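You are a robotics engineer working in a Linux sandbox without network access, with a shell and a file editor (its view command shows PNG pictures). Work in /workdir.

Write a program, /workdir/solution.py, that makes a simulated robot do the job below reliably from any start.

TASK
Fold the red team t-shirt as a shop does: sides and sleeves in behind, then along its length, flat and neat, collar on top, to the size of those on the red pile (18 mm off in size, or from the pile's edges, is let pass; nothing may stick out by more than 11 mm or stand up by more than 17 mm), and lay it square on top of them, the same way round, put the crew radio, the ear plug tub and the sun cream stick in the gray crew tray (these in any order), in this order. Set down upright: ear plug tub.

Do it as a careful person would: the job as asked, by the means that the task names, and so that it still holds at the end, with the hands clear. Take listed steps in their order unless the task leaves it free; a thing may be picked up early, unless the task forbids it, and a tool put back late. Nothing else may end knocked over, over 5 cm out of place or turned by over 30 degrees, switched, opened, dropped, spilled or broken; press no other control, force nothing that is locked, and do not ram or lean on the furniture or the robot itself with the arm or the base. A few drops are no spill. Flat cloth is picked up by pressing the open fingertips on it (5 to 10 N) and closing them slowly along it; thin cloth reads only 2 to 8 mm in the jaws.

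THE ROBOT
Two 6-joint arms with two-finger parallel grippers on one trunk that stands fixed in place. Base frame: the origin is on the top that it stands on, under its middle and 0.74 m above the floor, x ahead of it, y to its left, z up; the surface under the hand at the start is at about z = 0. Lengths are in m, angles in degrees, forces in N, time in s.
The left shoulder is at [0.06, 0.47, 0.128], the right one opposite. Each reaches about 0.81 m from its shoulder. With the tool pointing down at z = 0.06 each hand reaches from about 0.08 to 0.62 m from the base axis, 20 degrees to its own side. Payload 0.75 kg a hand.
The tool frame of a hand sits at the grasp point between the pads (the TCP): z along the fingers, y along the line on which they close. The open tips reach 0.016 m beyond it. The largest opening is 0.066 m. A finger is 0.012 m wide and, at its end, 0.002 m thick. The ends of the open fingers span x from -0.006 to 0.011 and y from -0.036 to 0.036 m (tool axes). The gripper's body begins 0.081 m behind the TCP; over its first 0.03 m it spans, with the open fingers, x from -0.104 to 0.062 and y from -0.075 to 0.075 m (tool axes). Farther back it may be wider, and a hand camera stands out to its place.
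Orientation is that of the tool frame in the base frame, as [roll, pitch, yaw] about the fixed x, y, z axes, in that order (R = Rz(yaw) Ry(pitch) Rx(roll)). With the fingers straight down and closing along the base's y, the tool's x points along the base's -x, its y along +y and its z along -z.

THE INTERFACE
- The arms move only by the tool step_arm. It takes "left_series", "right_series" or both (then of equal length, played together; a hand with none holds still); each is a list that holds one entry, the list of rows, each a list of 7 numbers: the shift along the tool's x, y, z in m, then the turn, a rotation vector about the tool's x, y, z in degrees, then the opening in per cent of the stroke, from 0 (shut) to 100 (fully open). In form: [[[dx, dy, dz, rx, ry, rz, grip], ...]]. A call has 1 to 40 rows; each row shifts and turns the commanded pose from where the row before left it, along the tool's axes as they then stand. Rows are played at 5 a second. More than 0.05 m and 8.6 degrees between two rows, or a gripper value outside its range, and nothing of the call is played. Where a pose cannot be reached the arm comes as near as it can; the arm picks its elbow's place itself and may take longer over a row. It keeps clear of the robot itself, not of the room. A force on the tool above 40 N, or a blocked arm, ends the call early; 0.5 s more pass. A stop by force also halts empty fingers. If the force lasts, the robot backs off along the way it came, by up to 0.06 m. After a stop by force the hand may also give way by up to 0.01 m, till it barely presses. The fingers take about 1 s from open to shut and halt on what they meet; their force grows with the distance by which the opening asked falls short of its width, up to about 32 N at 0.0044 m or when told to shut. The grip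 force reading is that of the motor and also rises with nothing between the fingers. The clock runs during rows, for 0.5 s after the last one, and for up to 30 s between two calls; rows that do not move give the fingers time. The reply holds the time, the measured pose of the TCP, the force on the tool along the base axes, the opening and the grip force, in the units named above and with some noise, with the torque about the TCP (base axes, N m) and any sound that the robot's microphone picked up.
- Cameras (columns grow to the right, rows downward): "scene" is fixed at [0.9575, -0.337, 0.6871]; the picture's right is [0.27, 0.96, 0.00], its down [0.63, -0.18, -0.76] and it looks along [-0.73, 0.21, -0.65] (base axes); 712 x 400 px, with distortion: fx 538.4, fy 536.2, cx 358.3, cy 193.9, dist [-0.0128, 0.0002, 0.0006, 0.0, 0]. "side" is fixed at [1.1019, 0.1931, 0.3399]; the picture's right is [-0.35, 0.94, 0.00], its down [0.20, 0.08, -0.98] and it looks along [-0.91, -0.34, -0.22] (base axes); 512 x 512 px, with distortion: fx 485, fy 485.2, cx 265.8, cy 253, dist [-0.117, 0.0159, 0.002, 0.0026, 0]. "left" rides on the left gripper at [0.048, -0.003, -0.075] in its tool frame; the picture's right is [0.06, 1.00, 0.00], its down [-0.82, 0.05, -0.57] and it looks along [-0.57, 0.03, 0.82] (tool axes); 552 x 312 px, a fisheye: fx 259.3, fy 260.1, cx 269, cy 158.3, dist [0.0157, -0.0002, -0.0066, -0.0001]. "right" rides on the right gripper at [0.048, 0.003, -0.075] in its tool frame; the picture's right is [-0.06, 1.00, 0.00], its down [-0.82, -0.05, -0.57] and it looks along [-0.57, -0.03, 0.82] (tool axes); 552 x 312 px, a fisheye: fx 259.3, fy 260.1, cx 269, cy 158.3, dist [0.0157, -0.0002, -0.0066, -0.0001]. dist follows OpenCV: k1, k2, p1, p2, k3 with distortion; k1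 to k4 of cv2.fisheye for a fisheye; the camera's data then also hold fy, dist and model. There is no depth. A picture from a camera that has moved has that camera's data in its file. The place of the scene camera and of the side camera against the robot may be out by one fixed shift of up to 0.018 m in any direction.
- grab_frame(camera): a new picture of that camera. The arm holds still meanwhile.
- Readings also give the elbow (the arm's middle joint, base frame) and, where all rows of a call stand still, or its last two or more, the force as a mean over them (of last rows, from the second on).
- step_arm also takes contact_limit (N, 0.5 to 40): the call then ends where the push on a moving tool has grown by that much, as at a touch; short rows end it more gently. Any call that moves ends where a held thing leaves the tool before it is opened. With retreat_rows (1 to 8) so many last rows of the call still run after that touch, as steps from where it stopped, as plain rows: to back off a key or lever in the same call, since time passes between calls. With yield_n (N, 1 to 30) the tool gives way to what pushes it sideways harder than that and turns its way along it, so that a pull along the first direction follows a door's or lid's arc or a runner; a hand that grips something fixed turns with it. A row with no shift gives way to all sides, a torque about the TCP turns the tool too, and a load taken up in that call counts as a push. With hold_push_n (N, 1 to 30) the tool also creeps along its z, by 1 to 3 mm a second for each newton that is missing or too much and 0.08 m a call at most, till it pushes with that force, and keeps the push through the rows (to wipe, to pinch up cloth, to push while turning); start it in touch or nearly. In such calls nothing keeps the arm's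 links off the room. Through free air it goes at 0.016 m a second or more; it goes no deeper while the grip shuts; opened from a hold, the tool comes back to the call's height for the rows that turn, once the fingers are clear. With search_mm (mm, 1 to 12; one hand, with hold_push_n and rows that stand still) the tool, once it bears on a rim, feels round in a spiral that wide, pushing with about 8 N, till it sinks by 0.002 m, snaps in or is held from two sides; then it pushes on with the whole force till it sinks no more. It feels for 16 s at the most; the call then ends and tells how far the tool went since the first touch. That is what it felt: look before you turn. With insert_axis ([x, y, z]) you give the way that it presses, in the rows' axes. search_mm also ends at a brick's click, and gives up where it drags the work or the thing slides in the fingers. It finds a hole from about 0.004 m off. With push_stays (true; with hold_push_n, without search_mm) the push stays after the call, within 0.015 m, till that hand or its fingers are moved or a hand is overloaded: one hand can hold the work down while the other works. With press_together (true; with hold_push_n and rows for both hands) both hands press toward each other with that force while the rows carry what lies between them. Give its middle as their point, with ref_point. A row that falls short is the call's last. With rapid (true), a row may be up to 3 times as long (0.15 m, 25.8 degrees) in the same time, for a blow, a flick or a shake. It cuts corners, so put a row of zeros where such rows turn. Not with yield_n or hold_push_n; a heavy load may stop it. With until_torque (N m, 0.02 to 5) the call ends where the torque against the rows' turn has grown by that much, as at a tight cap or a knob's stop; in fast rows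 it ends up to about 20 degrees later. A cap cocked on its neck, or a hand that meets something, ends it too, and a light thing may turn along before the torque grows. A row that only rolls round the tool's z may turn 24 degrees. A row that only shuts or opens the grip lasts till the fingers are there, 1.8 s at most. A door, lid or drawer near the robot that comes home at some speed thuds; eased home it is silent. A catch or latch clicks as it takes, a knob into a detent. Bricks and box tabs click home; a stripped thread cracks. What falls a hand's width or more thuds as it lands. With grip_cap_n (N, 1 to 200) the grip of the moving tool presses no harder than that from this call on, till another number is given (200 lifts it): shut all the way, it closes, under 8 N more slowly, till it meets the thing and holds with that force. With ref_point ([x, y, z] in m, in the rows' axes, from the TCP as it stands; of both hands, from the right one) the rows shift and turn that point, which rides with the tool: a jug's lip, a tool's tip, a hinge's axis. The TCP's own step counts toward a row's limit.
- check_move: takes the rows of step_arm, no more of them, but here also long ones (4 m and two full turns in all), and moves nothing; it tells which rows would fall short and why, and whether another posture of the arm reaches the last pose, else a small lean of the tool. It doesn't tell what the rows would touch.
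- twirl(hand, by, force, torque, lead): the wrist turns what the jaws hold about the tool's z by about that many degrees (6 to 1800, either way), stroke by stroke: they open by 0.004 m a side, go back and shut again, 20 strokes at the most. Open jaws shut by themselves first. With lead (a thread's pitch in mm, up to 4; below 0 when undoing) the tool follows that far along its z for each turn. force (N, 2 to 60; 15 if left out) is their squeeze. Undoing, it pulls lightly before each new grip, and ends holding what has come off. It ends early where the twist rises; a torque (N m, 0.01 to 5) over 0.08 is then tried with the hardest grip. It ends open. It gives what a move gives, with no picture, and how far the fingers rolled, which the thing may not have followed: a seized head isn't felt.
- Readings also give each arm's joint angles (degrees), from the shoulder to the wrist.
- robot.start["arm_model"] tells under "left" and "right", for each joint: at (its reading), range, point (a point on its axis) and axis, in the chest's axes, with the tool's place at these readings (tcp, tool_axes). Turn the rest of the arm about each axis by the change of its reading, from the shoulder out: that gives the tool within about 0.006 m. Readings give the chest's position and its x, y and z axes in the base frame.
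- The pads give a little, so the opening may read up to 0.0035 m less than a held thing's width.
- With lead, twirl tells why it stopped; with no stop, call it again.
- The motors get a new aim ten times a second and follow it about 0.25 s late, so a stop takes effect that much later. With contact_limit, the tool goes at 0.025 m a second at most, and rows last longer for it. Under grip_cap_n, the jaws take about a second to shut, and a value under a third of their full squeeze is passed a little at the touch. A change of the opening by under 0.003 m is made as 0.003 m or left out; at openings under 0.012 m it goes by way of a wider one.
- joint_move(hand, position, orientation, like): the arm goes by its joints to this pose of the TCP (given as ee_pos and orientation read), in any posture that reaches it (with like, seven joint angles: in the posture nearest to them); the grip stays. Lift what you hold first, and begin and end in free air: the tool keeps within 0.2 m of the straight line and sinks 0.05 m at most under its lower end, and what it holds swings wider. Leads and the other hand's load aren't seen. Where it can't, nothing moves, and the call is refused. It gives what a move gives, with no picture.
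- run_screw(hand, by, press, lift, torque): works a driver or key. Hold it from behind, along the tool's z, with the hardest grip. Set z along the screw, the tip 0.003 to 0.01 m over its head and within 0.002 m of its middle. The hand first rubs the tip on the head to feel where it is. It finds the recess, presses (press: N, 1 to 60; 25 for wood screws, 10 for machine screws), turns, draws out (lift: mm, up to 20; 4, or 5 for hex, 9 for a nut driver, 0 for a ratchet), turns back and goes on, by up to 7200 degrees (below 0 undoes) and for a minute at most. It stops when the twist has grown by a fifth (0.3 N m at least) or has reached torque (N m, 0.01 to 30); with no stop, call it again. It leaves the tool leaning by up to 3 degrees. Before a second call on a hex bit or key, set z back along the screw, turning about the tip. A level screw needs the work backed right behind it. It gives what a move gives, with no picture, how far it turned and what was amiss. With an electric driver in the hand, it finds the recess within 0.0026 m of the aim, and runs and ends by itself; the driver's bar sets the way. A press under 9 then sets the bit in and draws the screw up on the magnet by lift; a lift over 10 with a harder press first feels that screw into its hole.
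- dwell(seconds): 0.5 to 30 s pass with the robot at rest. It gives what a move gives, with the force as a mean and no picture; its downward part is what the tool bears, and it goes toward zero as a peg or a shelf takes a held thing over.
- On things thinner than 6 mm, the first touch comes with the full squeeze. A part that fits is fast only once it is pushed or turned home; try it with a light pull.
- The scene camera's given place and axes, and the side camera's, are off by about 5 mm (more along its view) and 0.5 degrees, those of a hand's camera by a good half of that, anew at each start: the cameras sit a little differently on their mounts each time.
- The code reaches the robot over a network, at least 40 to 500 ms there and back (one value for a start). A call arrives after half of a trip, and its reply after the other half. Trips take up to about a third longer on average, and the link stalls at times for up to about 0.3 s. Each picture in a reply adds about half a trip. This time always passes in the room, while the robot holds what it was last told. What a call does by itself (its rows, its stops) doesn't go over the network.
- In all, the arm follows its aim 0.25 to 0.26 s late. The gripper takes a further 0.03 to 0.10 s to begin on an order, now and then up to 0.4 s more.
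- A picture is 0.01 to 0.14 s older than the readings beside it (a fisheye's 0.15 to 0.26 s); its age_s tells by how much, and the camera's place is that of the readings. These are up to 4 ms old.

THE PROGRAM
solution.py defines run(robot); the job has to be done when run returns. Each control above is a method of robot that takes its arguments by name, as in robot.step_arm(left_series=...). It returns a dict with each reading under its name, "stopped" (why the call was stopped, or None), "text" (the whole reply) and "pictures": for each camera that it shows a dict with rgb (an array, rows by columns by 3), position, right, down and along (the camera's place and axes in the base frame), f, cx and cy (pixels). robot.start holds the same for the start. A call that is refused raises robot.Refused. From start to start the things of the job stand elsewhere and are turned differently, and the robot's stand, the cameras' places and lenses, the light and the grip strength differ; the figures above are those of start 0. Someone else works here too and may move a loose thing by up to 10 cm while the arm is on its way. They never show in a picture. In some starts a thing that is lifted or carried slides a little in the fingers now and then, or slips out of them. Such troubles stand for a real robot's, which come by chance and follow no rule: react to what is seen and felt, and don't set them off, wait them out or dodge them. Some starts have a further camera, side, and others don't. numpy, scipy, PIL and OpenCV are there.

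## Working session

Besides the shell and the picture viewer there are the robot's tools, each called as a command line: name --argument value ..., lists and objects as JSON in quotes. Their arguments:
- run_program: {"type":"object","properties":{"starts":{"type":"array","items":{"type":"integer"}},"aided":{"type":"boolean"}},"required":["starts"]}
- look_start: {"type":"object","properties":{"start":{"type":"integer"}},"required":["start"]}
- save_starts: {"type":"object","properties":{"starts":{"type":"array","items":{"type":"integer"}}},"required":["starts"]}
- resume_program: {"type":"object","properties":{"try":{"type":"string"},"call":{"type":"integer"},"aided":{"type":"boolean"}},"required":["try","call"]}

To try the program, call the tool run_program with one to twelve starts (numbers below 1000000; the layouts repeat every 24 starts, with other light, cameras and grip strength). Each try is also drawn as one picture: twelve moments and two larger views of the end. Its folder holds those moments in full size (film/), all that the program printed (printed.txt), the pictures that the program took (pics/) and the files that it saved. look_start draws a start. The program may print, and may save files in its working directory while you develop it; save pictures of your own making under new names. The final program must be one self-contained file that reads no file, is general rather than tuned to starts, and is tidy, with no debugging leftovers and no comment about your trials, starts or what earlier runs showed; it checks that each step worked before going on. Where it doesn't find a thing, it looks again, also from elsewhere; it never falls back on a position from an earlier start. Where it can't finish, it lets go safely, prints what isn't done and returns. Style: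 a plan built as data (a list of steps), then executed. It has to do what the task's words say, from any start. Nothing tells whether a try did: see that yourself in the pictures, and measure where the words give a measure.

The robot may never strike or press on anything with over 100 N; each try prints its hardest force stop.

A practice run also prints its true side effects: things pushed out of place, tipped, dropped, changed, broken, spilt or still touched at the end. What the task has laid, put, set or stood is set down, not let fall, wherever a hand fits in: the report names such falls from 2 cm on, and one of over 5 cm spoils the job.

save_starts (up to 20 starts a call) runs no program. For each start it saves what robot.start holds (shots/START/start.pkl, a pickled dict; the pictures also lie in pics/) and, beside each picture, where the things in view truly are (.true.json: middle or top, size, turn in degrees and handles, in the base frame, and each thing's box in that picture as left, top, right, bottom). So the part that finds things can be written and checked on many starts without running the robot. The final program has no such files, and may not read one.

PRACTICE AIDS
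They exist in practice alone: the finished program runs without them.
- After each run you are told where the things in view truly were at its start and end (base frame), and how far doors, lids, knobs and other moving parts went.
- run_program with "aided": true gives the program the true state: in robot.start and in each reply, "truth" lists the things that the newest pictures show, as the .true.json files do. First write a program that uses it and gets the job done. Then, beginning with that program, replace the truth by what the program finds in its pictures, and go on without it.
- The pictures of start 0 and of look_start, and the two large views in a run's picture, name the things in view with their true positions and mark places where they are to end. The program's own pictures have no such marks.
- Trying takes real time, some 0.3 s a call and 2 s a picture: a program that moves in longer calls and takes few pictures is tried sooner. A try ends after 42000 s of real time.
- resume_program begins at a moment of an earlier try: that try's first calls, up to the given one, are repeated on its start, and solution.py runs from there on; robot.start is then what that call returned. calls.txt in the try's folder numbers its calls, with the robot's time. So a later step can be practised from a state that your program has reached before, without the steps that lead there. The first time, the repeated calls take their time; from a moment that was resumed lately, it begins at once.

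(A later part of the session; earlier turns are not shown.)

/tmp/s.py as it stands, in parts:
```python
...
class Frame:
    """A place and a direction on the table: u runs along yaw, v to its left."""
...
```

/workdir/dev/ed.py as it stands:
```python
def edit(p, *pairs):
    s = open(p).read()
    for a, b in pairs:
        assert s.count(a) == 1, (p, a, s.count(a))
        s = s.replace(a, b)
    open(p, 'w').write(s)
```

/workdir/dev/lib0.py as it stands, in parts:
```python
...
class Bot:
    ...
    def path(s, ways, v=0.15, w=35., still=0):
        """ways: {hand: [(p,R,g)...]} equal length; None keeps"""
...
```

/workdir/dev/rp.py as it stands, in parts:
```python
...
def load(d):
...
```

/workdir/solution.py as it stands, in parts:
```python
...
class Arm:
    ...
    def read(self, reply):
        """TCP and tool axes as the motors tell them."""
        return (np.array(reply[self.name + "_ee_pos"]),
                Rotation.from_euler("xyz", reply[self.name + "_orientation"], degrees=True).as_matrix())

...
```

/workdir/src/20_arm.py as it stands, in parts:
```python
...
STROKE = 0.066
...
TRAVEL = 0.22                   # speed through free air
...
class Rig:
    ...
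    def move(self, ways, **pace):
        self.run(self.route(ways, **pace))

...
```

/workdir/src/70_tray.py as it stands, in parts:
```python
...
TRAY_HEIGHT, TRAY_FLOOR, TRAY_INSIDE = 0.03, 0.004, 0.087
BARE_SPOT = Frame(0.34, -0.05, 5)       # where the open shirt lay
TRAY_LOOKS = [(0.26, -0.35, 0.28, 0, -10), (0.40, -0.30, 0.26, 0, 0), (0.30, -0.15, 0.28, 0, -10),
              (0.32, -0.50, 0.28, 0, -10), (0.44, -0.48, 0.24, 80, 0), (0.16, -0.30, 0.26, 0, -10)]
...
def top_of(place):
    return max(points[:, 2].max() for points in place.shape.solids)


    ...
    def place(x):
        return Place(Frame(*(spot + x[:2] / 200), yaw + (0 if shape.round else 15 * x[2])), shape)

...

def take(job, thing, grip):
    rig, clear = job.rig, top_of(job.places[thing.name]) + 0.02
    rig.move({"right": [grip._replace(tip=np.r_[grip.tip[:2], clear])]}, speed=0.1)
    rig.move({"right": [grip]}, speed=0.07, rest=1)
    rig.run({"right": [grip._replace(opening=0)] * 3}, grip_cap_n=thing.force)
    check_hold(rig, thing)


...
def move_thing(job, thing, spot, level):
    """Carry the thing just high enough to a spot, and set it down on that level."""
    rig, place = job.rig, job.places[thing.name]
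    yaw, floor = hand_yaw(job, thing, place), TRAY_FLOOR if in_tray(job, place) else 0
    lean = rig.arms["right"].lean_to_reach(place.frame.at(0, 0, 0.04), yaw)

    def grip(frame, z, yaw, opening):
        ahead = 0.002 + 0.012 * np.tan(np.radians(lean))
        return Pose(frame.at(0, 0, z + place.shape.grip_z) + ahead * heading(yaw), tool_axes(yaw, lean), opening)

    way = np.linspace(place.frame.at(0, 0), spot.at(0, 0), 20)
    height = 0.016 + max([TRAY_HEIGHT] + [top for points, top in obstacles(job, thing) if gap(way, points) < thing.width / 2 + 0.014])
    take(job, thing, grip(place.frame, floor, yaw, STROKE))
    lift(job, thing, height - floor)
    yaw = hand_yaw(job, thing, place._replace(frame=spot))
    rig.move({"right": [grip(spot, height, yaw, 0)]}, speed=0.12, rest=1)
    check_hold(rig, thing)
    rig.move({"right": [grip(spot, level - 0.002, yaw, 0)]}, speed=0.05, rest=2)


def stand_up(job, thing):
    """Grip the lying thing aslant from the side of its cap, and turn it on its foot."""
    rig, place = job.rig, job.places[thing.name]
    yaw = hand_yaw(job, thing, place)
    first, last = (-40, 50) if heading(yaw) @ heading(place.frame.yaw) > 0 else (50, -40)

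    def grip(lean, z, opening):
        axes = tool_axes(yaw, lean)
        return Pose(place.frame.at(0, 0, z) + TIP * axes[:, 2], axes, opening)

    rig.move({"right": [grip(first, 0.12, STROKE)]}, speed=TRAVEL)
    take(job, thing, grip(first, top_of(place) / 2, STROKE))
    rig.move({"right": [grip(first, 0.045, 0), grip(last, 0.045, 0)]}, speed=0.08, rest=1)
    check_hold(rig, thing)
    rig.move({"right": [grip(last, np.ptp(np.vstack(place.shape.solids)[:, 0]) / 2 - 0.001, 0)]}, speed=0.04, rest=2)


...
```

```bash
cd /workdir; cat dev/b.sh; cat dev/ed.py; cat dev/x_tub.py
```

```text
#!/bin/bash
# b.sh 'settings' [checkpoint.json] [extra.py]
cd /workdir
cat src/[0-9]*.py dev/runner.py > solution.py
if [ -n "$2" ]; then echo "CK = json.loads(r'''$(cat $2)''')" >> solution.py; python3 -c "import json;print('resume at call',json.load(open('$2'))['call'])"; fi
echo "$1" >> solution.py
if [ -n "$3" ]; then cat $3 >> solution.py; fi
python3 -m py_compile solution.py; date
def edit(p, *pairs):
    s = open(p).read()
    for a, b in pairs:
        assert s.count(a) == 1, (p, a, s.count(a))
        s = s.replace(a, b)
    open(p, 'w').write(s)
CAL=[[0.006108215285563696, -0.013240764060505469, 0.0050887336218529925, -0.3653802250499344, -0.5545136222418767, 0.6177038626305471], [0.12252642902211094, 0.1543695650733548, -0.6169103163457211, -1.6608874500018052, -1.673850761956084, -0.2656767443551722, -0.00275219411640026, -0.0006140892202425058, -0.0018142432326756328, -0.004143359460546107, -0.0005151795852499598, -0.0002864797636552099, -0.04655385818833027, -0.05368401038930694, 0.012980201519253802], [-0.303858416238493, 0.11844336000090355, -0.14548418185604162, 0.2090531864028904, -0.37811281759203513, -1.481469417060999, 0.0016652055966234376, 0.00102190699491673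, -0.0001864469706481923, -0.0033045620835234495, 0.0009258594973242347, 0.0010268521940474608, 0.11418467118384366, -0.02460305873732838, -0.02948313949192179]]


TILT = globals().get('TILT', 62)
def run(robot):
    _wrap(); g = globals()
    rig = Rig(Counted(robot, 207)); job = Job(rig)
    rig.scene_errors = np.array(CAL[0])
    for h, e in zip(HANDS, CAL[1:]):
        a = rig.arms[h]; a.errors = np.array(e); rig.resume_from_reading(a)
    a = rig.arms['right']; a.pose = a.pose._replace(opening=0)
    def tr(tag):
        rig.look('scene'); P('  ##', tag, [(t['name'][-5:], mm(t['centre']), t['yaw'], t.get('tilt')) for t in rig.robot.merged.values() if any(k in t['name'] for k in ('stick', 'tub', 'radio'))])
    l0, r0 = g['lift'], g['raise_hand']
    def l(job, thing, height):
        try: l0(job, thing, height)
        finally:
            v = [View(rig, 'right', c) for c in VIEWS[-2:]]; m = [x.mask(thing.colour)[:250, 150:400] for x in v]; P('   IoU', (m[0] & m[1]).sum() / (m[0] | m[1]).sum(), m[0].sum())
    def r(rig, hand): r0(rig, hand); tr('raised')
    g['lift'], g['raise_hand'] = l, r
    try:
        rig.run({'right': [a.pose._replace(opening=STROKE)] * 4}); raise_hand(rig, 'right'); rig.jump('right', a.rest_pose)
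        put_in_tray(job, STICK)
        survey(job, TUB); p = look_closely(job, TUB)
        take(rig, TUB, Pose(p.frame.at(0, 0, 0.018), tool_axes(0), STROKE))
        rig.move({'right': [Pose(p.frame.at(0, 0, 0.1)), Pose(job.tray.at(0.03, 0.03, 0.1), tool_axes(DROP_YAW, TILT)), Pose(job.tray.at(0.03, 0.03, 0.045))]}, rest=1)
        raise_hand(rig, 'right'); rig.jump('right', a.rest_pose); P('== TUB')
        put_in_tray(job, TUB); P('== RADIO'); put_in_tray(job, RADIO); P('== CHECK'); check_tray(job); tr('end')
    except Failed as e: P('Not done', e)
    pickle.dump(VIEWS, open('v.pkl', 'wb'))
```

```bash
cd /workdir && python3 - <<'E'
import sys; sys.path.insert(0,'dev')
from ed import edit
edit('src/70_tray.py',
 ("BARE_SPOT = Frame(0.34, -0.05, 5)       # where the open shirt lay\n",
  "HOVER_Z = 0.095  # of the fingertips, clear of the tallest thing\nBARE_SPOT = Frame(0.34, -0.05, 5)  # where the open shirt lay\n"),
 ("""def take(job, thing, grip):
    rig, clear = job.rig, top_of(job.places[thing.name]) + 0.02
    rig.move({"right": [grip._replace(tip=np.r_[grip.tip[:2], clear])]}, speed=0.1)
""", """def take(rig, thing, grip):
    rig.move({"right": [grip._replace(tip=np.r_[grip.tip[:2], HOVER_Z])]}, speed=0.12)
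"""),
 ("take(job, thing, grip(place.frame, floor, yaw, STROKE))", "take(rig, thing, grip(place.frame, floor, yaw, STROKE))"),
 ("""    rig.move({"right": [grip(first, 0.12, STROKE)]}, speed=TRAVEL)
    take(job, thing, grip(first, top_of(place) / 2, STROKE))
""", """    take(rig, thing, grip(first, top_of(place) / 2, STROKE))
"""))
E
grep -n "  # " src/*.py | head -40; dev/b.sh "DROP_YAW=122; TILT=52" "" dev/x_tub.py
```

```text
src/20_arm.py:4:TIP = 0.016                     # fingertips beyond the TCP
src/20_arm.py:6:WRIST_REACH = 0.594             # from the shoulder, short of a stretched arm
src/20_arm.py:7:BASE_CLEARANCE = 0.18           # of the gripper's body from the shoulder's axis
src/20_arm.py:9:TRAVEL = 0.22                   # speed through free air
src/20_arm.py:19:    # Joint offsets (degrees), shift of the base, shift and turn of the camera on its mount.
src/20_arm.py:28:        self.aim = None             # the TCP pose that the robot was last told
src/20_arm.py:30:        self.pose = None            # the true pose that this aim is meant to give
src/20_arm.py:31:        self.trend = np.zeros(6)    # the way in which each joint last moved, -1 to 1
src/30_vision.py:17:        self.rgb = rgb / np.median(rgb[rgb.min(-1) >= np.percentile(rgb.min(-1), 85)], 0)   # the table is white
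src/50_fold.py:6:FOLDED_EDGE = np.array([0.096, 0.0955, 0.0975])     # where a folded side ends: at the shoulder, half way, at the hem
src/50_fold.py:7:COLLAR_X = 0.07                 # as near as the hands can work beside the trunk
src/50_fold.py:8:AXIS_Y = {-1: -0.016, 1: 0.03}  # after each side fold, so that both hands reach the next grips
src/50_fold.py:9:LAYING_DRAG = np.array([0.025, 0.045])          # keeps the body taut, off the flap, while that is laid
src/50_fold.py:10:CREEP = 0.016                   # how far a fold ends beyond the fingertips that laid it
src/50_fold.py:11:UNROLLING = 0.33                # the share of a drag by which the other side's fold rolls open
src/50_fold.py:117:    hands = HANDS[::-side]      # at the shoulder, at the hem
src/60_pile.py:7:PILE_OFFSET = 0.005             # of its outline's origin beyond the middle of its top
src/60_pile.py:8:PILE_GAP = 0.025                # left between the shirt's fold and the pile
src/60_pile.py:17:FETCHING_PUSH, RETURNING_PUSH = 0.12, 0.19      # the longest between two looks
src/60_pile.py:18:TURNING_ARM = 0.011             # a push this far beside the middle bends the pile's way by 1/m
src/60_pile.py:21:TIP_CORNERS = np.array([-0.002, 0.0085])        # along the tool's x
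src/60_pile.py:230:        # No hand gets at the near face there, so the pile must not be pushed too far in.
src/70_tray.py:33:HOVER_Z = 0.095  # of the fingertips, clear of the tallest thing
src/70_tray.py:34:BARE_SPOT = Frame(0.34, -0.05, 5)  # where the open shirt lay
src/80_plan.py:10:    push_lift: float = 0.0          # of the fingertips, after they have caught on the table
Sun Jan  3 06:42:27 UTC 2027
```

resume_program --try "087_start225" --call 207 --aided true

```text
start 225: the program ran to its end; ended at 590 s after 129 calls; force stops 0; side effects: none; picture: runs/095_start225/film.png
truly, at the start (base frame, m): red team t-shirt middle [0.371, 0.1, 0.002], its own corners (two of the hem, then the upper outer ends) [[0.631, -0.082, 0.002], [0.631, 0.282, 0.003], [0.244, 0.374, 0.003], [0.244, -0.174, 0.003]], the middle of its top edge [0.147, 0.1, 0.002], 100% lying open; crew radio middle [0.572, -0.193, 0.015], turned 92.0 degrees; gray crew tray top [0.385, -0.3, 0.004], turned 90.0 degrees; ear plug tub middle [0.528, -0.337, 0.023], turned 80.0 degrees; sun cream stick middle [0.548, -0.406, 0.035], turned 70.0 degrees; gray crew tray middle [0.385, -0.3, 0.015], turned 90.0 degrees
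truly, at the end (base frame, m): red team t-shirt middle [0.377, 0.535, 0.052], its own corners (two of the hem, then the upper outer ends) [[0.241, 0.508, 0.043], [0.278, 0.606, 0.048], [0.307, 0.494, 0.055], [0.342, 0.59, 0.051]], the middle of its top edge [0.258, 0.551, 0.047], 29% lying open; crew radio middle [0.367, -0.272, 0.019], turned 90.0 degrees; gray crew tray top [0.385, -0.3, 0.004], turned 90.0 degrees; ear plug tub middle [0.426, -0.345, 0.027], turned -91.0 degrees; sun cream stick middle [0.34, -0.35, 0.039], turned 108.0 degrees; folded team t-shirt middle [0.36, 0.545, 0.031], turned 79.0 degrees; gray crew tray middle [0.385, -0.3, 0.015], turned 90.0 degrees; folded team t-shirt middle [0.359, 0.552, 0.01], turned 80.0 degrees
```

```bash
cd /workdir; grep "##\|==\|spot ear\|IoU\|STOP\|Not\|again" runs/095_start225/log.txt | cut -c1-260
```

```text
  ## raised [('radio', [572, -193, 15], 92.0, 0), ('g tub', [528, -337, 23], 80.0, 0), ('stick', [548, -409, 35], 68.0, 0)]
   spot ear plug tub (532,-339,0.0) [view 1]
   IoU 0.9747232086902027 4738
  ## raised [('radio', [572, -193, 15], 92.0, 0), ('g tub', [528, -337, 23], 80.0, 0), ('stick', [340, -350, 39], 108.0, 0)]
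   spot ear plug tub (533,-340,0.0) [view 6]
   spot ear plug tub (532,-340,0.0) [view 7]
   spot ear plug tub (532,-339,0.0) [view 8]
  ## raised [('radio', [572, -193, 15], 92.0, 0), ('g tub', [426, -291, 25], -148.0, 90), ('stick', [340, -350, 39], 108.0, 0)]
== TUB
   spot ear plug tub (430,-293,302.9) LYING [view 10]
   spot ear plug tub (430,-294,304.0) LYING [view 11]
   IoU 0.9808935920047032 10205
  ## raised [('radio', [572, -193, 15], 92.0, 0), ('g tub', [333, -53, 21], -84.0, 90), ('stick', [340, -350, 39], 108.0, 0)]
   spot ear plug tub (333,-49,86.5) LYING [view 15]
   spot ear plug tub (338,-53,5.0) LYING [view 16]
  ## raised [('radio', [572, -193, 15], 92.0, 0), ('g tub', [330, -53, 23], -81.0, 0), ('stick', [340, -350, 39], 108.0, 0)]
   spot ear plug tub None [view 18]
   spot ear plug tub (333,-53,0.0) [view 19]
   spot ear plug tub None [view 20]
   spot ear plug tub (334,-52,0.0) [view 21]
   IoU 0.9725274725274725 535
  ## raised [('radio', [572, -193, 15], 92.0, 0), ('g tub', [426, -345, 27], -91.0, 0), ('stick', [340, -350, 39], 108.0, 0)]
   spot ear plug tub None [view 25]
   spot ear plug tub None [view 26]
   spot ear plug tub None [view 27]
   spot ear plug tub None [view 28]
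   spot ear plug tub (431,-344,0.0) [view 29]
== RADIO
   spot ear plug tub None [view 30]
   IoU 0.9958268260836171 38993
  ## raised [('radio', [367, -272, 19], 90.0, 0), ('g tub', [426, -345, 27], -91.0, 0), ('stick', [340, -350, 39], 108.0, 0)]
   spot ear plug tub None [view 35]
== CHECK
   spot ear plug tub None [view 36]
   spot ear plug tub None [view 37]
   spot ear plug tub None [view 38]
   spot ear plug tub None [view 39]
   spot ear plug tub None [view 40]
   spot ear plug tub (431,-344,0.0) [view 41]
   spot ear plug tub None [view 42]
  ## end [('radio', [367, -272, 19], 90.0, 0), ('g tub', [426, -345, 27], -91.0, 0), ('stick', [340, -350, 39], 108.0, 0)]
```

```bash
cd /workdir && cat src/80_plan.py src/90_run.py; ls runs/095_start225/ runs/095_start225/pics | head -70; cat dev/mont.py
```

```text
# ---------------------------------------------------------------- the plan

@dataclass
class Job:
    """The robot and what has been seen of the things."""
    rig: Rig
    shirt: Shirt = None
    pile: Frame = None
    pile_home: Frame = None
    push_lift: float = 0.0          # of the fingertips, after they have caught on the table
    tray: Frame = None
    places: dict = field(default_factory=dict)


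Step = namedtuple("Step", "name what action arguments needs")

PLAN = [
    Step("shirt", "find the open shirt", find_open_shirt, (), None),
    Step("pile", "find the pile", note_pile, (), "shirt"),
    Step("right", "fold the right side and sleeve in behind", fold_side, (-1,), "pile"),
    Step("left", "fold the left side and sleeve in behind", fold_side, (1,), "right"),
    Step("length", "fold the shirt along its length", fold_length, (), "left"),
    Step("fetch", "bring the pile within reach of both hands", fetch_pile, (), "length"),
    Step("lay", "lay the shirt square on the pile", lay_on_pile, (), "fetch"),
    Step("smooth", "smooth the shirt flat and square on the pile", smooth_shirt, (), "lay"),
    Step("return", "push the pile back to its place", return_pile, (), "length"),
    Step("stick", "put the sun cream stick in the tray", put_in_tray, (STICK,), "shirt"),
    Step("tub", "stand the ear plug tub in the tray", put_in_tray, (TUB,), "shirt"),
    Step("radio", "put the crew radio in the tray", put_in_tray, (RADIO,), "shirt"),
    Step("tray", "see that all three are in the tray", check_tray, (), "shirt"),
]


def let_go(rig):
    """Lower what the hands hold, open them and bring them clear."""
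    for hand, arm in rig.arms.items():
        try:
            if arm.pose.opening == 0 and rig.width(hand) >= CLOTH_IN_JAWS:
                rig.play(rig.route({hand: [Pose(arm.pose.tip * [1, 1, 0] + 0.01 * UP)]}, speed=0.05), contact_limit=12)
            raise_hand(rig, hand)
            rig.jump(hand, arm.rest_pose)
        except (Failed, rig.robot.Refused) as trouble:
            print(f"The {hand} hand could not be brought clear: {trouble}")


def perform(job, step, tries=3):
    try:
        step.action(job, *step.arguments)
    except Moved:
        if tries == 1:
            raise
        perform(job, step, tries - 1)


def run(robot):
    job, done = Job(Rig(robot)), {None}
    for step in PLAN:
        if step.needs not in done:
            print(f"Not done: {step.what}")
            continue
        try:
            perform(job, step)
            done.add(step.name)
        except (Failed, robot.Refused) as trouble:
            print(f"Not done: {step.what} ({trouble})")
            let_go(job.rig)
runs/095_start225/:
calls.txt
film
film.png
log.txt
pics
printed.txt
solution.py
v.pkl

runs/095_start225/pics:
251_scene.json
251_scene.png
254_right.json
254_right.png
257_right.json
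257_right.png
261_right.json
261_right.png
263_right.json
263_right.png
269_scene.json
269_scene.png
271_right.json
271_right.png
273_right.json
273_right.png
276_right.json
276_right.png
283_scene.json
283_scene.png
286_right.json
286_right.png
289_right.json
289_right.png
293_right.json
293_right.png
295_right.json
295_right.png
301_scene.json
301_scene.png
303_right.json
303_right.png
306_right.json
306_right.png
315_scene.json
315_scene.png
317_right.json
317_right.png
319_right.json
319_right.png
322_right.json
322_right.png
325_right.json
325_right.png
329_right.json
329_right.png
331_right.json
331_right.png
337_scene.json
337_scene.png
339_right.json
339_right.png
341_right.json
341_right.png
343_right.json
343_right.png
345_right.json
345_right.png
347_right.json
import sys, cv2, numpy as np, glob, os
# usage: mont.py run out cols height ids...
run,out,cols,H=sys.argv[1],sys.argv[2],int(sys.argv[3]),int(sys.argv[4])
d=glob.glob(f'runs/{run}*')[0]
fs=[]
for a in sys.argv[5:]:
    fs+=sorted(glob.glob(f'{d}/pics/{a}*.png')) or sorted(glob.glob(f'{d}/{a}*.png')) or sorted(glob.glob(f'{d}/**/{a}*.png',recursive=True))
ims=[]
for f in fs:
    im=cv2.imread(f); im=cv2.resize(im,(int(im.shape[1]*H/im.shape[0]),H),interpolation=cv2.INTER_AREA if H<im.shape[0] else cv2.INTER_CUBIC)
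    cv2.putText(im,os.path.basename(f)[:-4],(4,16),0,0.55,(0,255,255),1); ims.append(im)
rows=[np.hstack(ims[i:i+cols]) for i in range(0,len(ims),cols)]
W=max(r.shape[1] for r in rows)
cv2.imwrite(f'view/{out}.png',np.vstack([np.pad(r,((0,0),(0,W-r.shape[1]),(0,0))) for r in rows]))
```

```bash
cd /workdir && python3 dev/mont.py 095 a 2 312 339 341 343 347 && python3 - <<'E'
import json,glob
for f in sorted(glob.glob('shots/*/pics/*scene*.true.json')+glob.glob('shots/*/*scene*.true.json')):
    d=json.load(open(f)); L=d if isinstance(d,list) else d.get('things',d)
    print(f.split('/')[1], [(t['name'][-5:], t.get('yaw')) for t in L if any(k in t['name'] for k in('tub','stick'))], end=' | ')
E
```

```text
0 [('g tub', 103.0), ('stick', 111.0)] | 1 [('g tub', 73.0), ('stick', 76.0)] | 10 [('g tub', 108.0), ('stick', 105.0)] | 11 [('g tub', 92.0), ('stick', 94.0)] | 12 [('g tub', 81.0), ('stick', 108.0)] | 13 [('g tub', 67.0), ('stick', 105.0)] | 14 [('g tub', 118.0), ('stick', 122.0)] | 15 [('g tub', 115.0), ('stick', 90.0)] | 16 [('g tub', 80.0), ('stick', 111.0)] | 17 [('g tub', 66.0), ('stick', 100.0)] | 18 [('g tub', 65.0), ('stick', 81.0)] | 19 [('g tub', 123.0), ('stick', 108.0)] | 2 [('g tub', 66.0), ('stick', 85.0)] | 20 [('g tub', 87.0), ('stick', 86.0)] | 21 [('g tub', 59.0), ('stick', 115.0)] | 22 [('g tub', 84.0), ('stick', 81.0)] | 23 [('g tub', 113.0), ('stick', 64.0)] | 3 [('g tub', 117.0), ('stick', 118.0)] | 4 [('g tub', 110.0), ('stick', 98.0)] | 5 [('g tub', 82.0), ('stick', 86.0)] | 6 [('g tub', 78.0), ('stick', 109.0)] | 7 [('g tub', 91.0), ('stick', 102.0)] | 8 [('g tub', 69.0), ('stick', 88.0)] | 9 [('g tub', 80.0), ('stick', 70.0)] | 
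```

View /workdir/view/a.png

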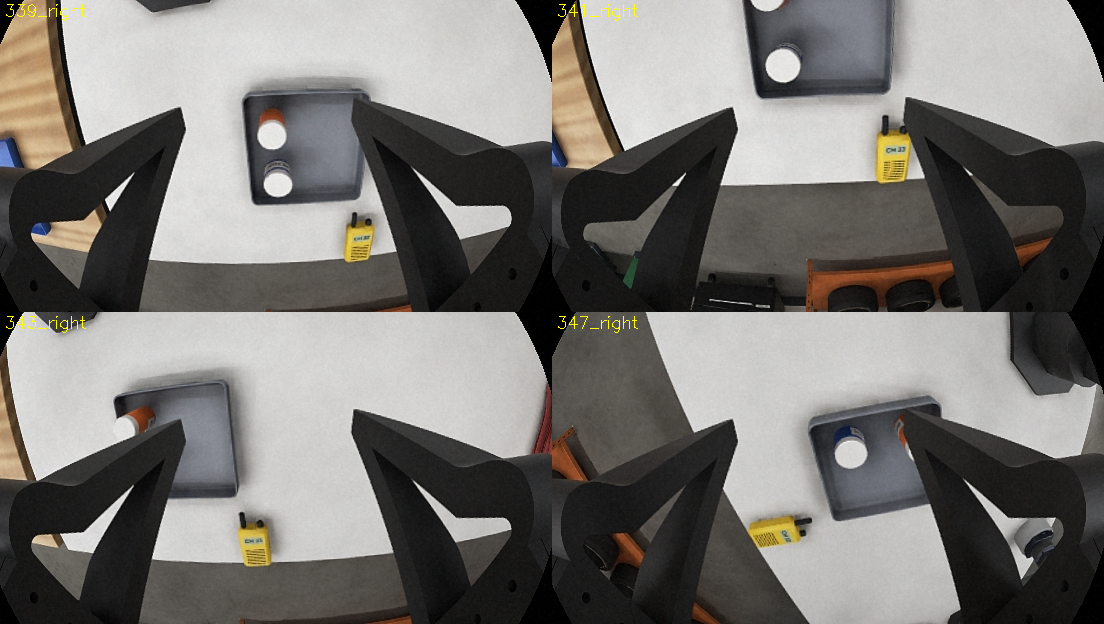

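```bash
cd /workdir && python3 - <<'E'
import sys; sys.path.insert(0,'dev')
from ed import edit
edit('src/70_tray.py',
 ("HOVER_Z = 0.095  # of the fingertips, clear of the tallest thing\nBARE_SPOT = Frame(0.34, -0.05, 5)  # where the open shirt lay\n",
  "HOVER_Z = 0.095                         # of the fingertips, clear of the tallest thing\nBARE_SPOT = Frame(0.34, -0.05, 5)       # where the open shirt lay\n"))
E
cat src/[0-9]*.py > solution.py && python3 -m py_compile solution.py && cp solution.py dev/final_096.py && rm -rf src_old9 && cp -r src src_old9 && wc solution.py && python3 - <<'E'
# poor man's undefined-name check
import ast, builtins, symtable
src=open('/workdir/solution.py').read()
top=symtable.symtable(src,'s','exec')
glob={s.get_name() for s in top.get_symbols() if s.is_assigned() or s.is_imported() or s.is_namespace()}
used=set()
def walk(t):
    for s in t.get_symbols():
        if s.is_global() and s.is_referenced():
            used.add(s.get_name())
            if s.get_name() not in glob and not hasattr(builtins,s.get_name()): print('UNDEF',t.get_name(),s.get_name())
    for c in t.get_children(): walk(c)
walk(top)
print('unused',glob-used)
E
```

```text
 1448  8621 71116 solution.py
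unused {'run'}
```

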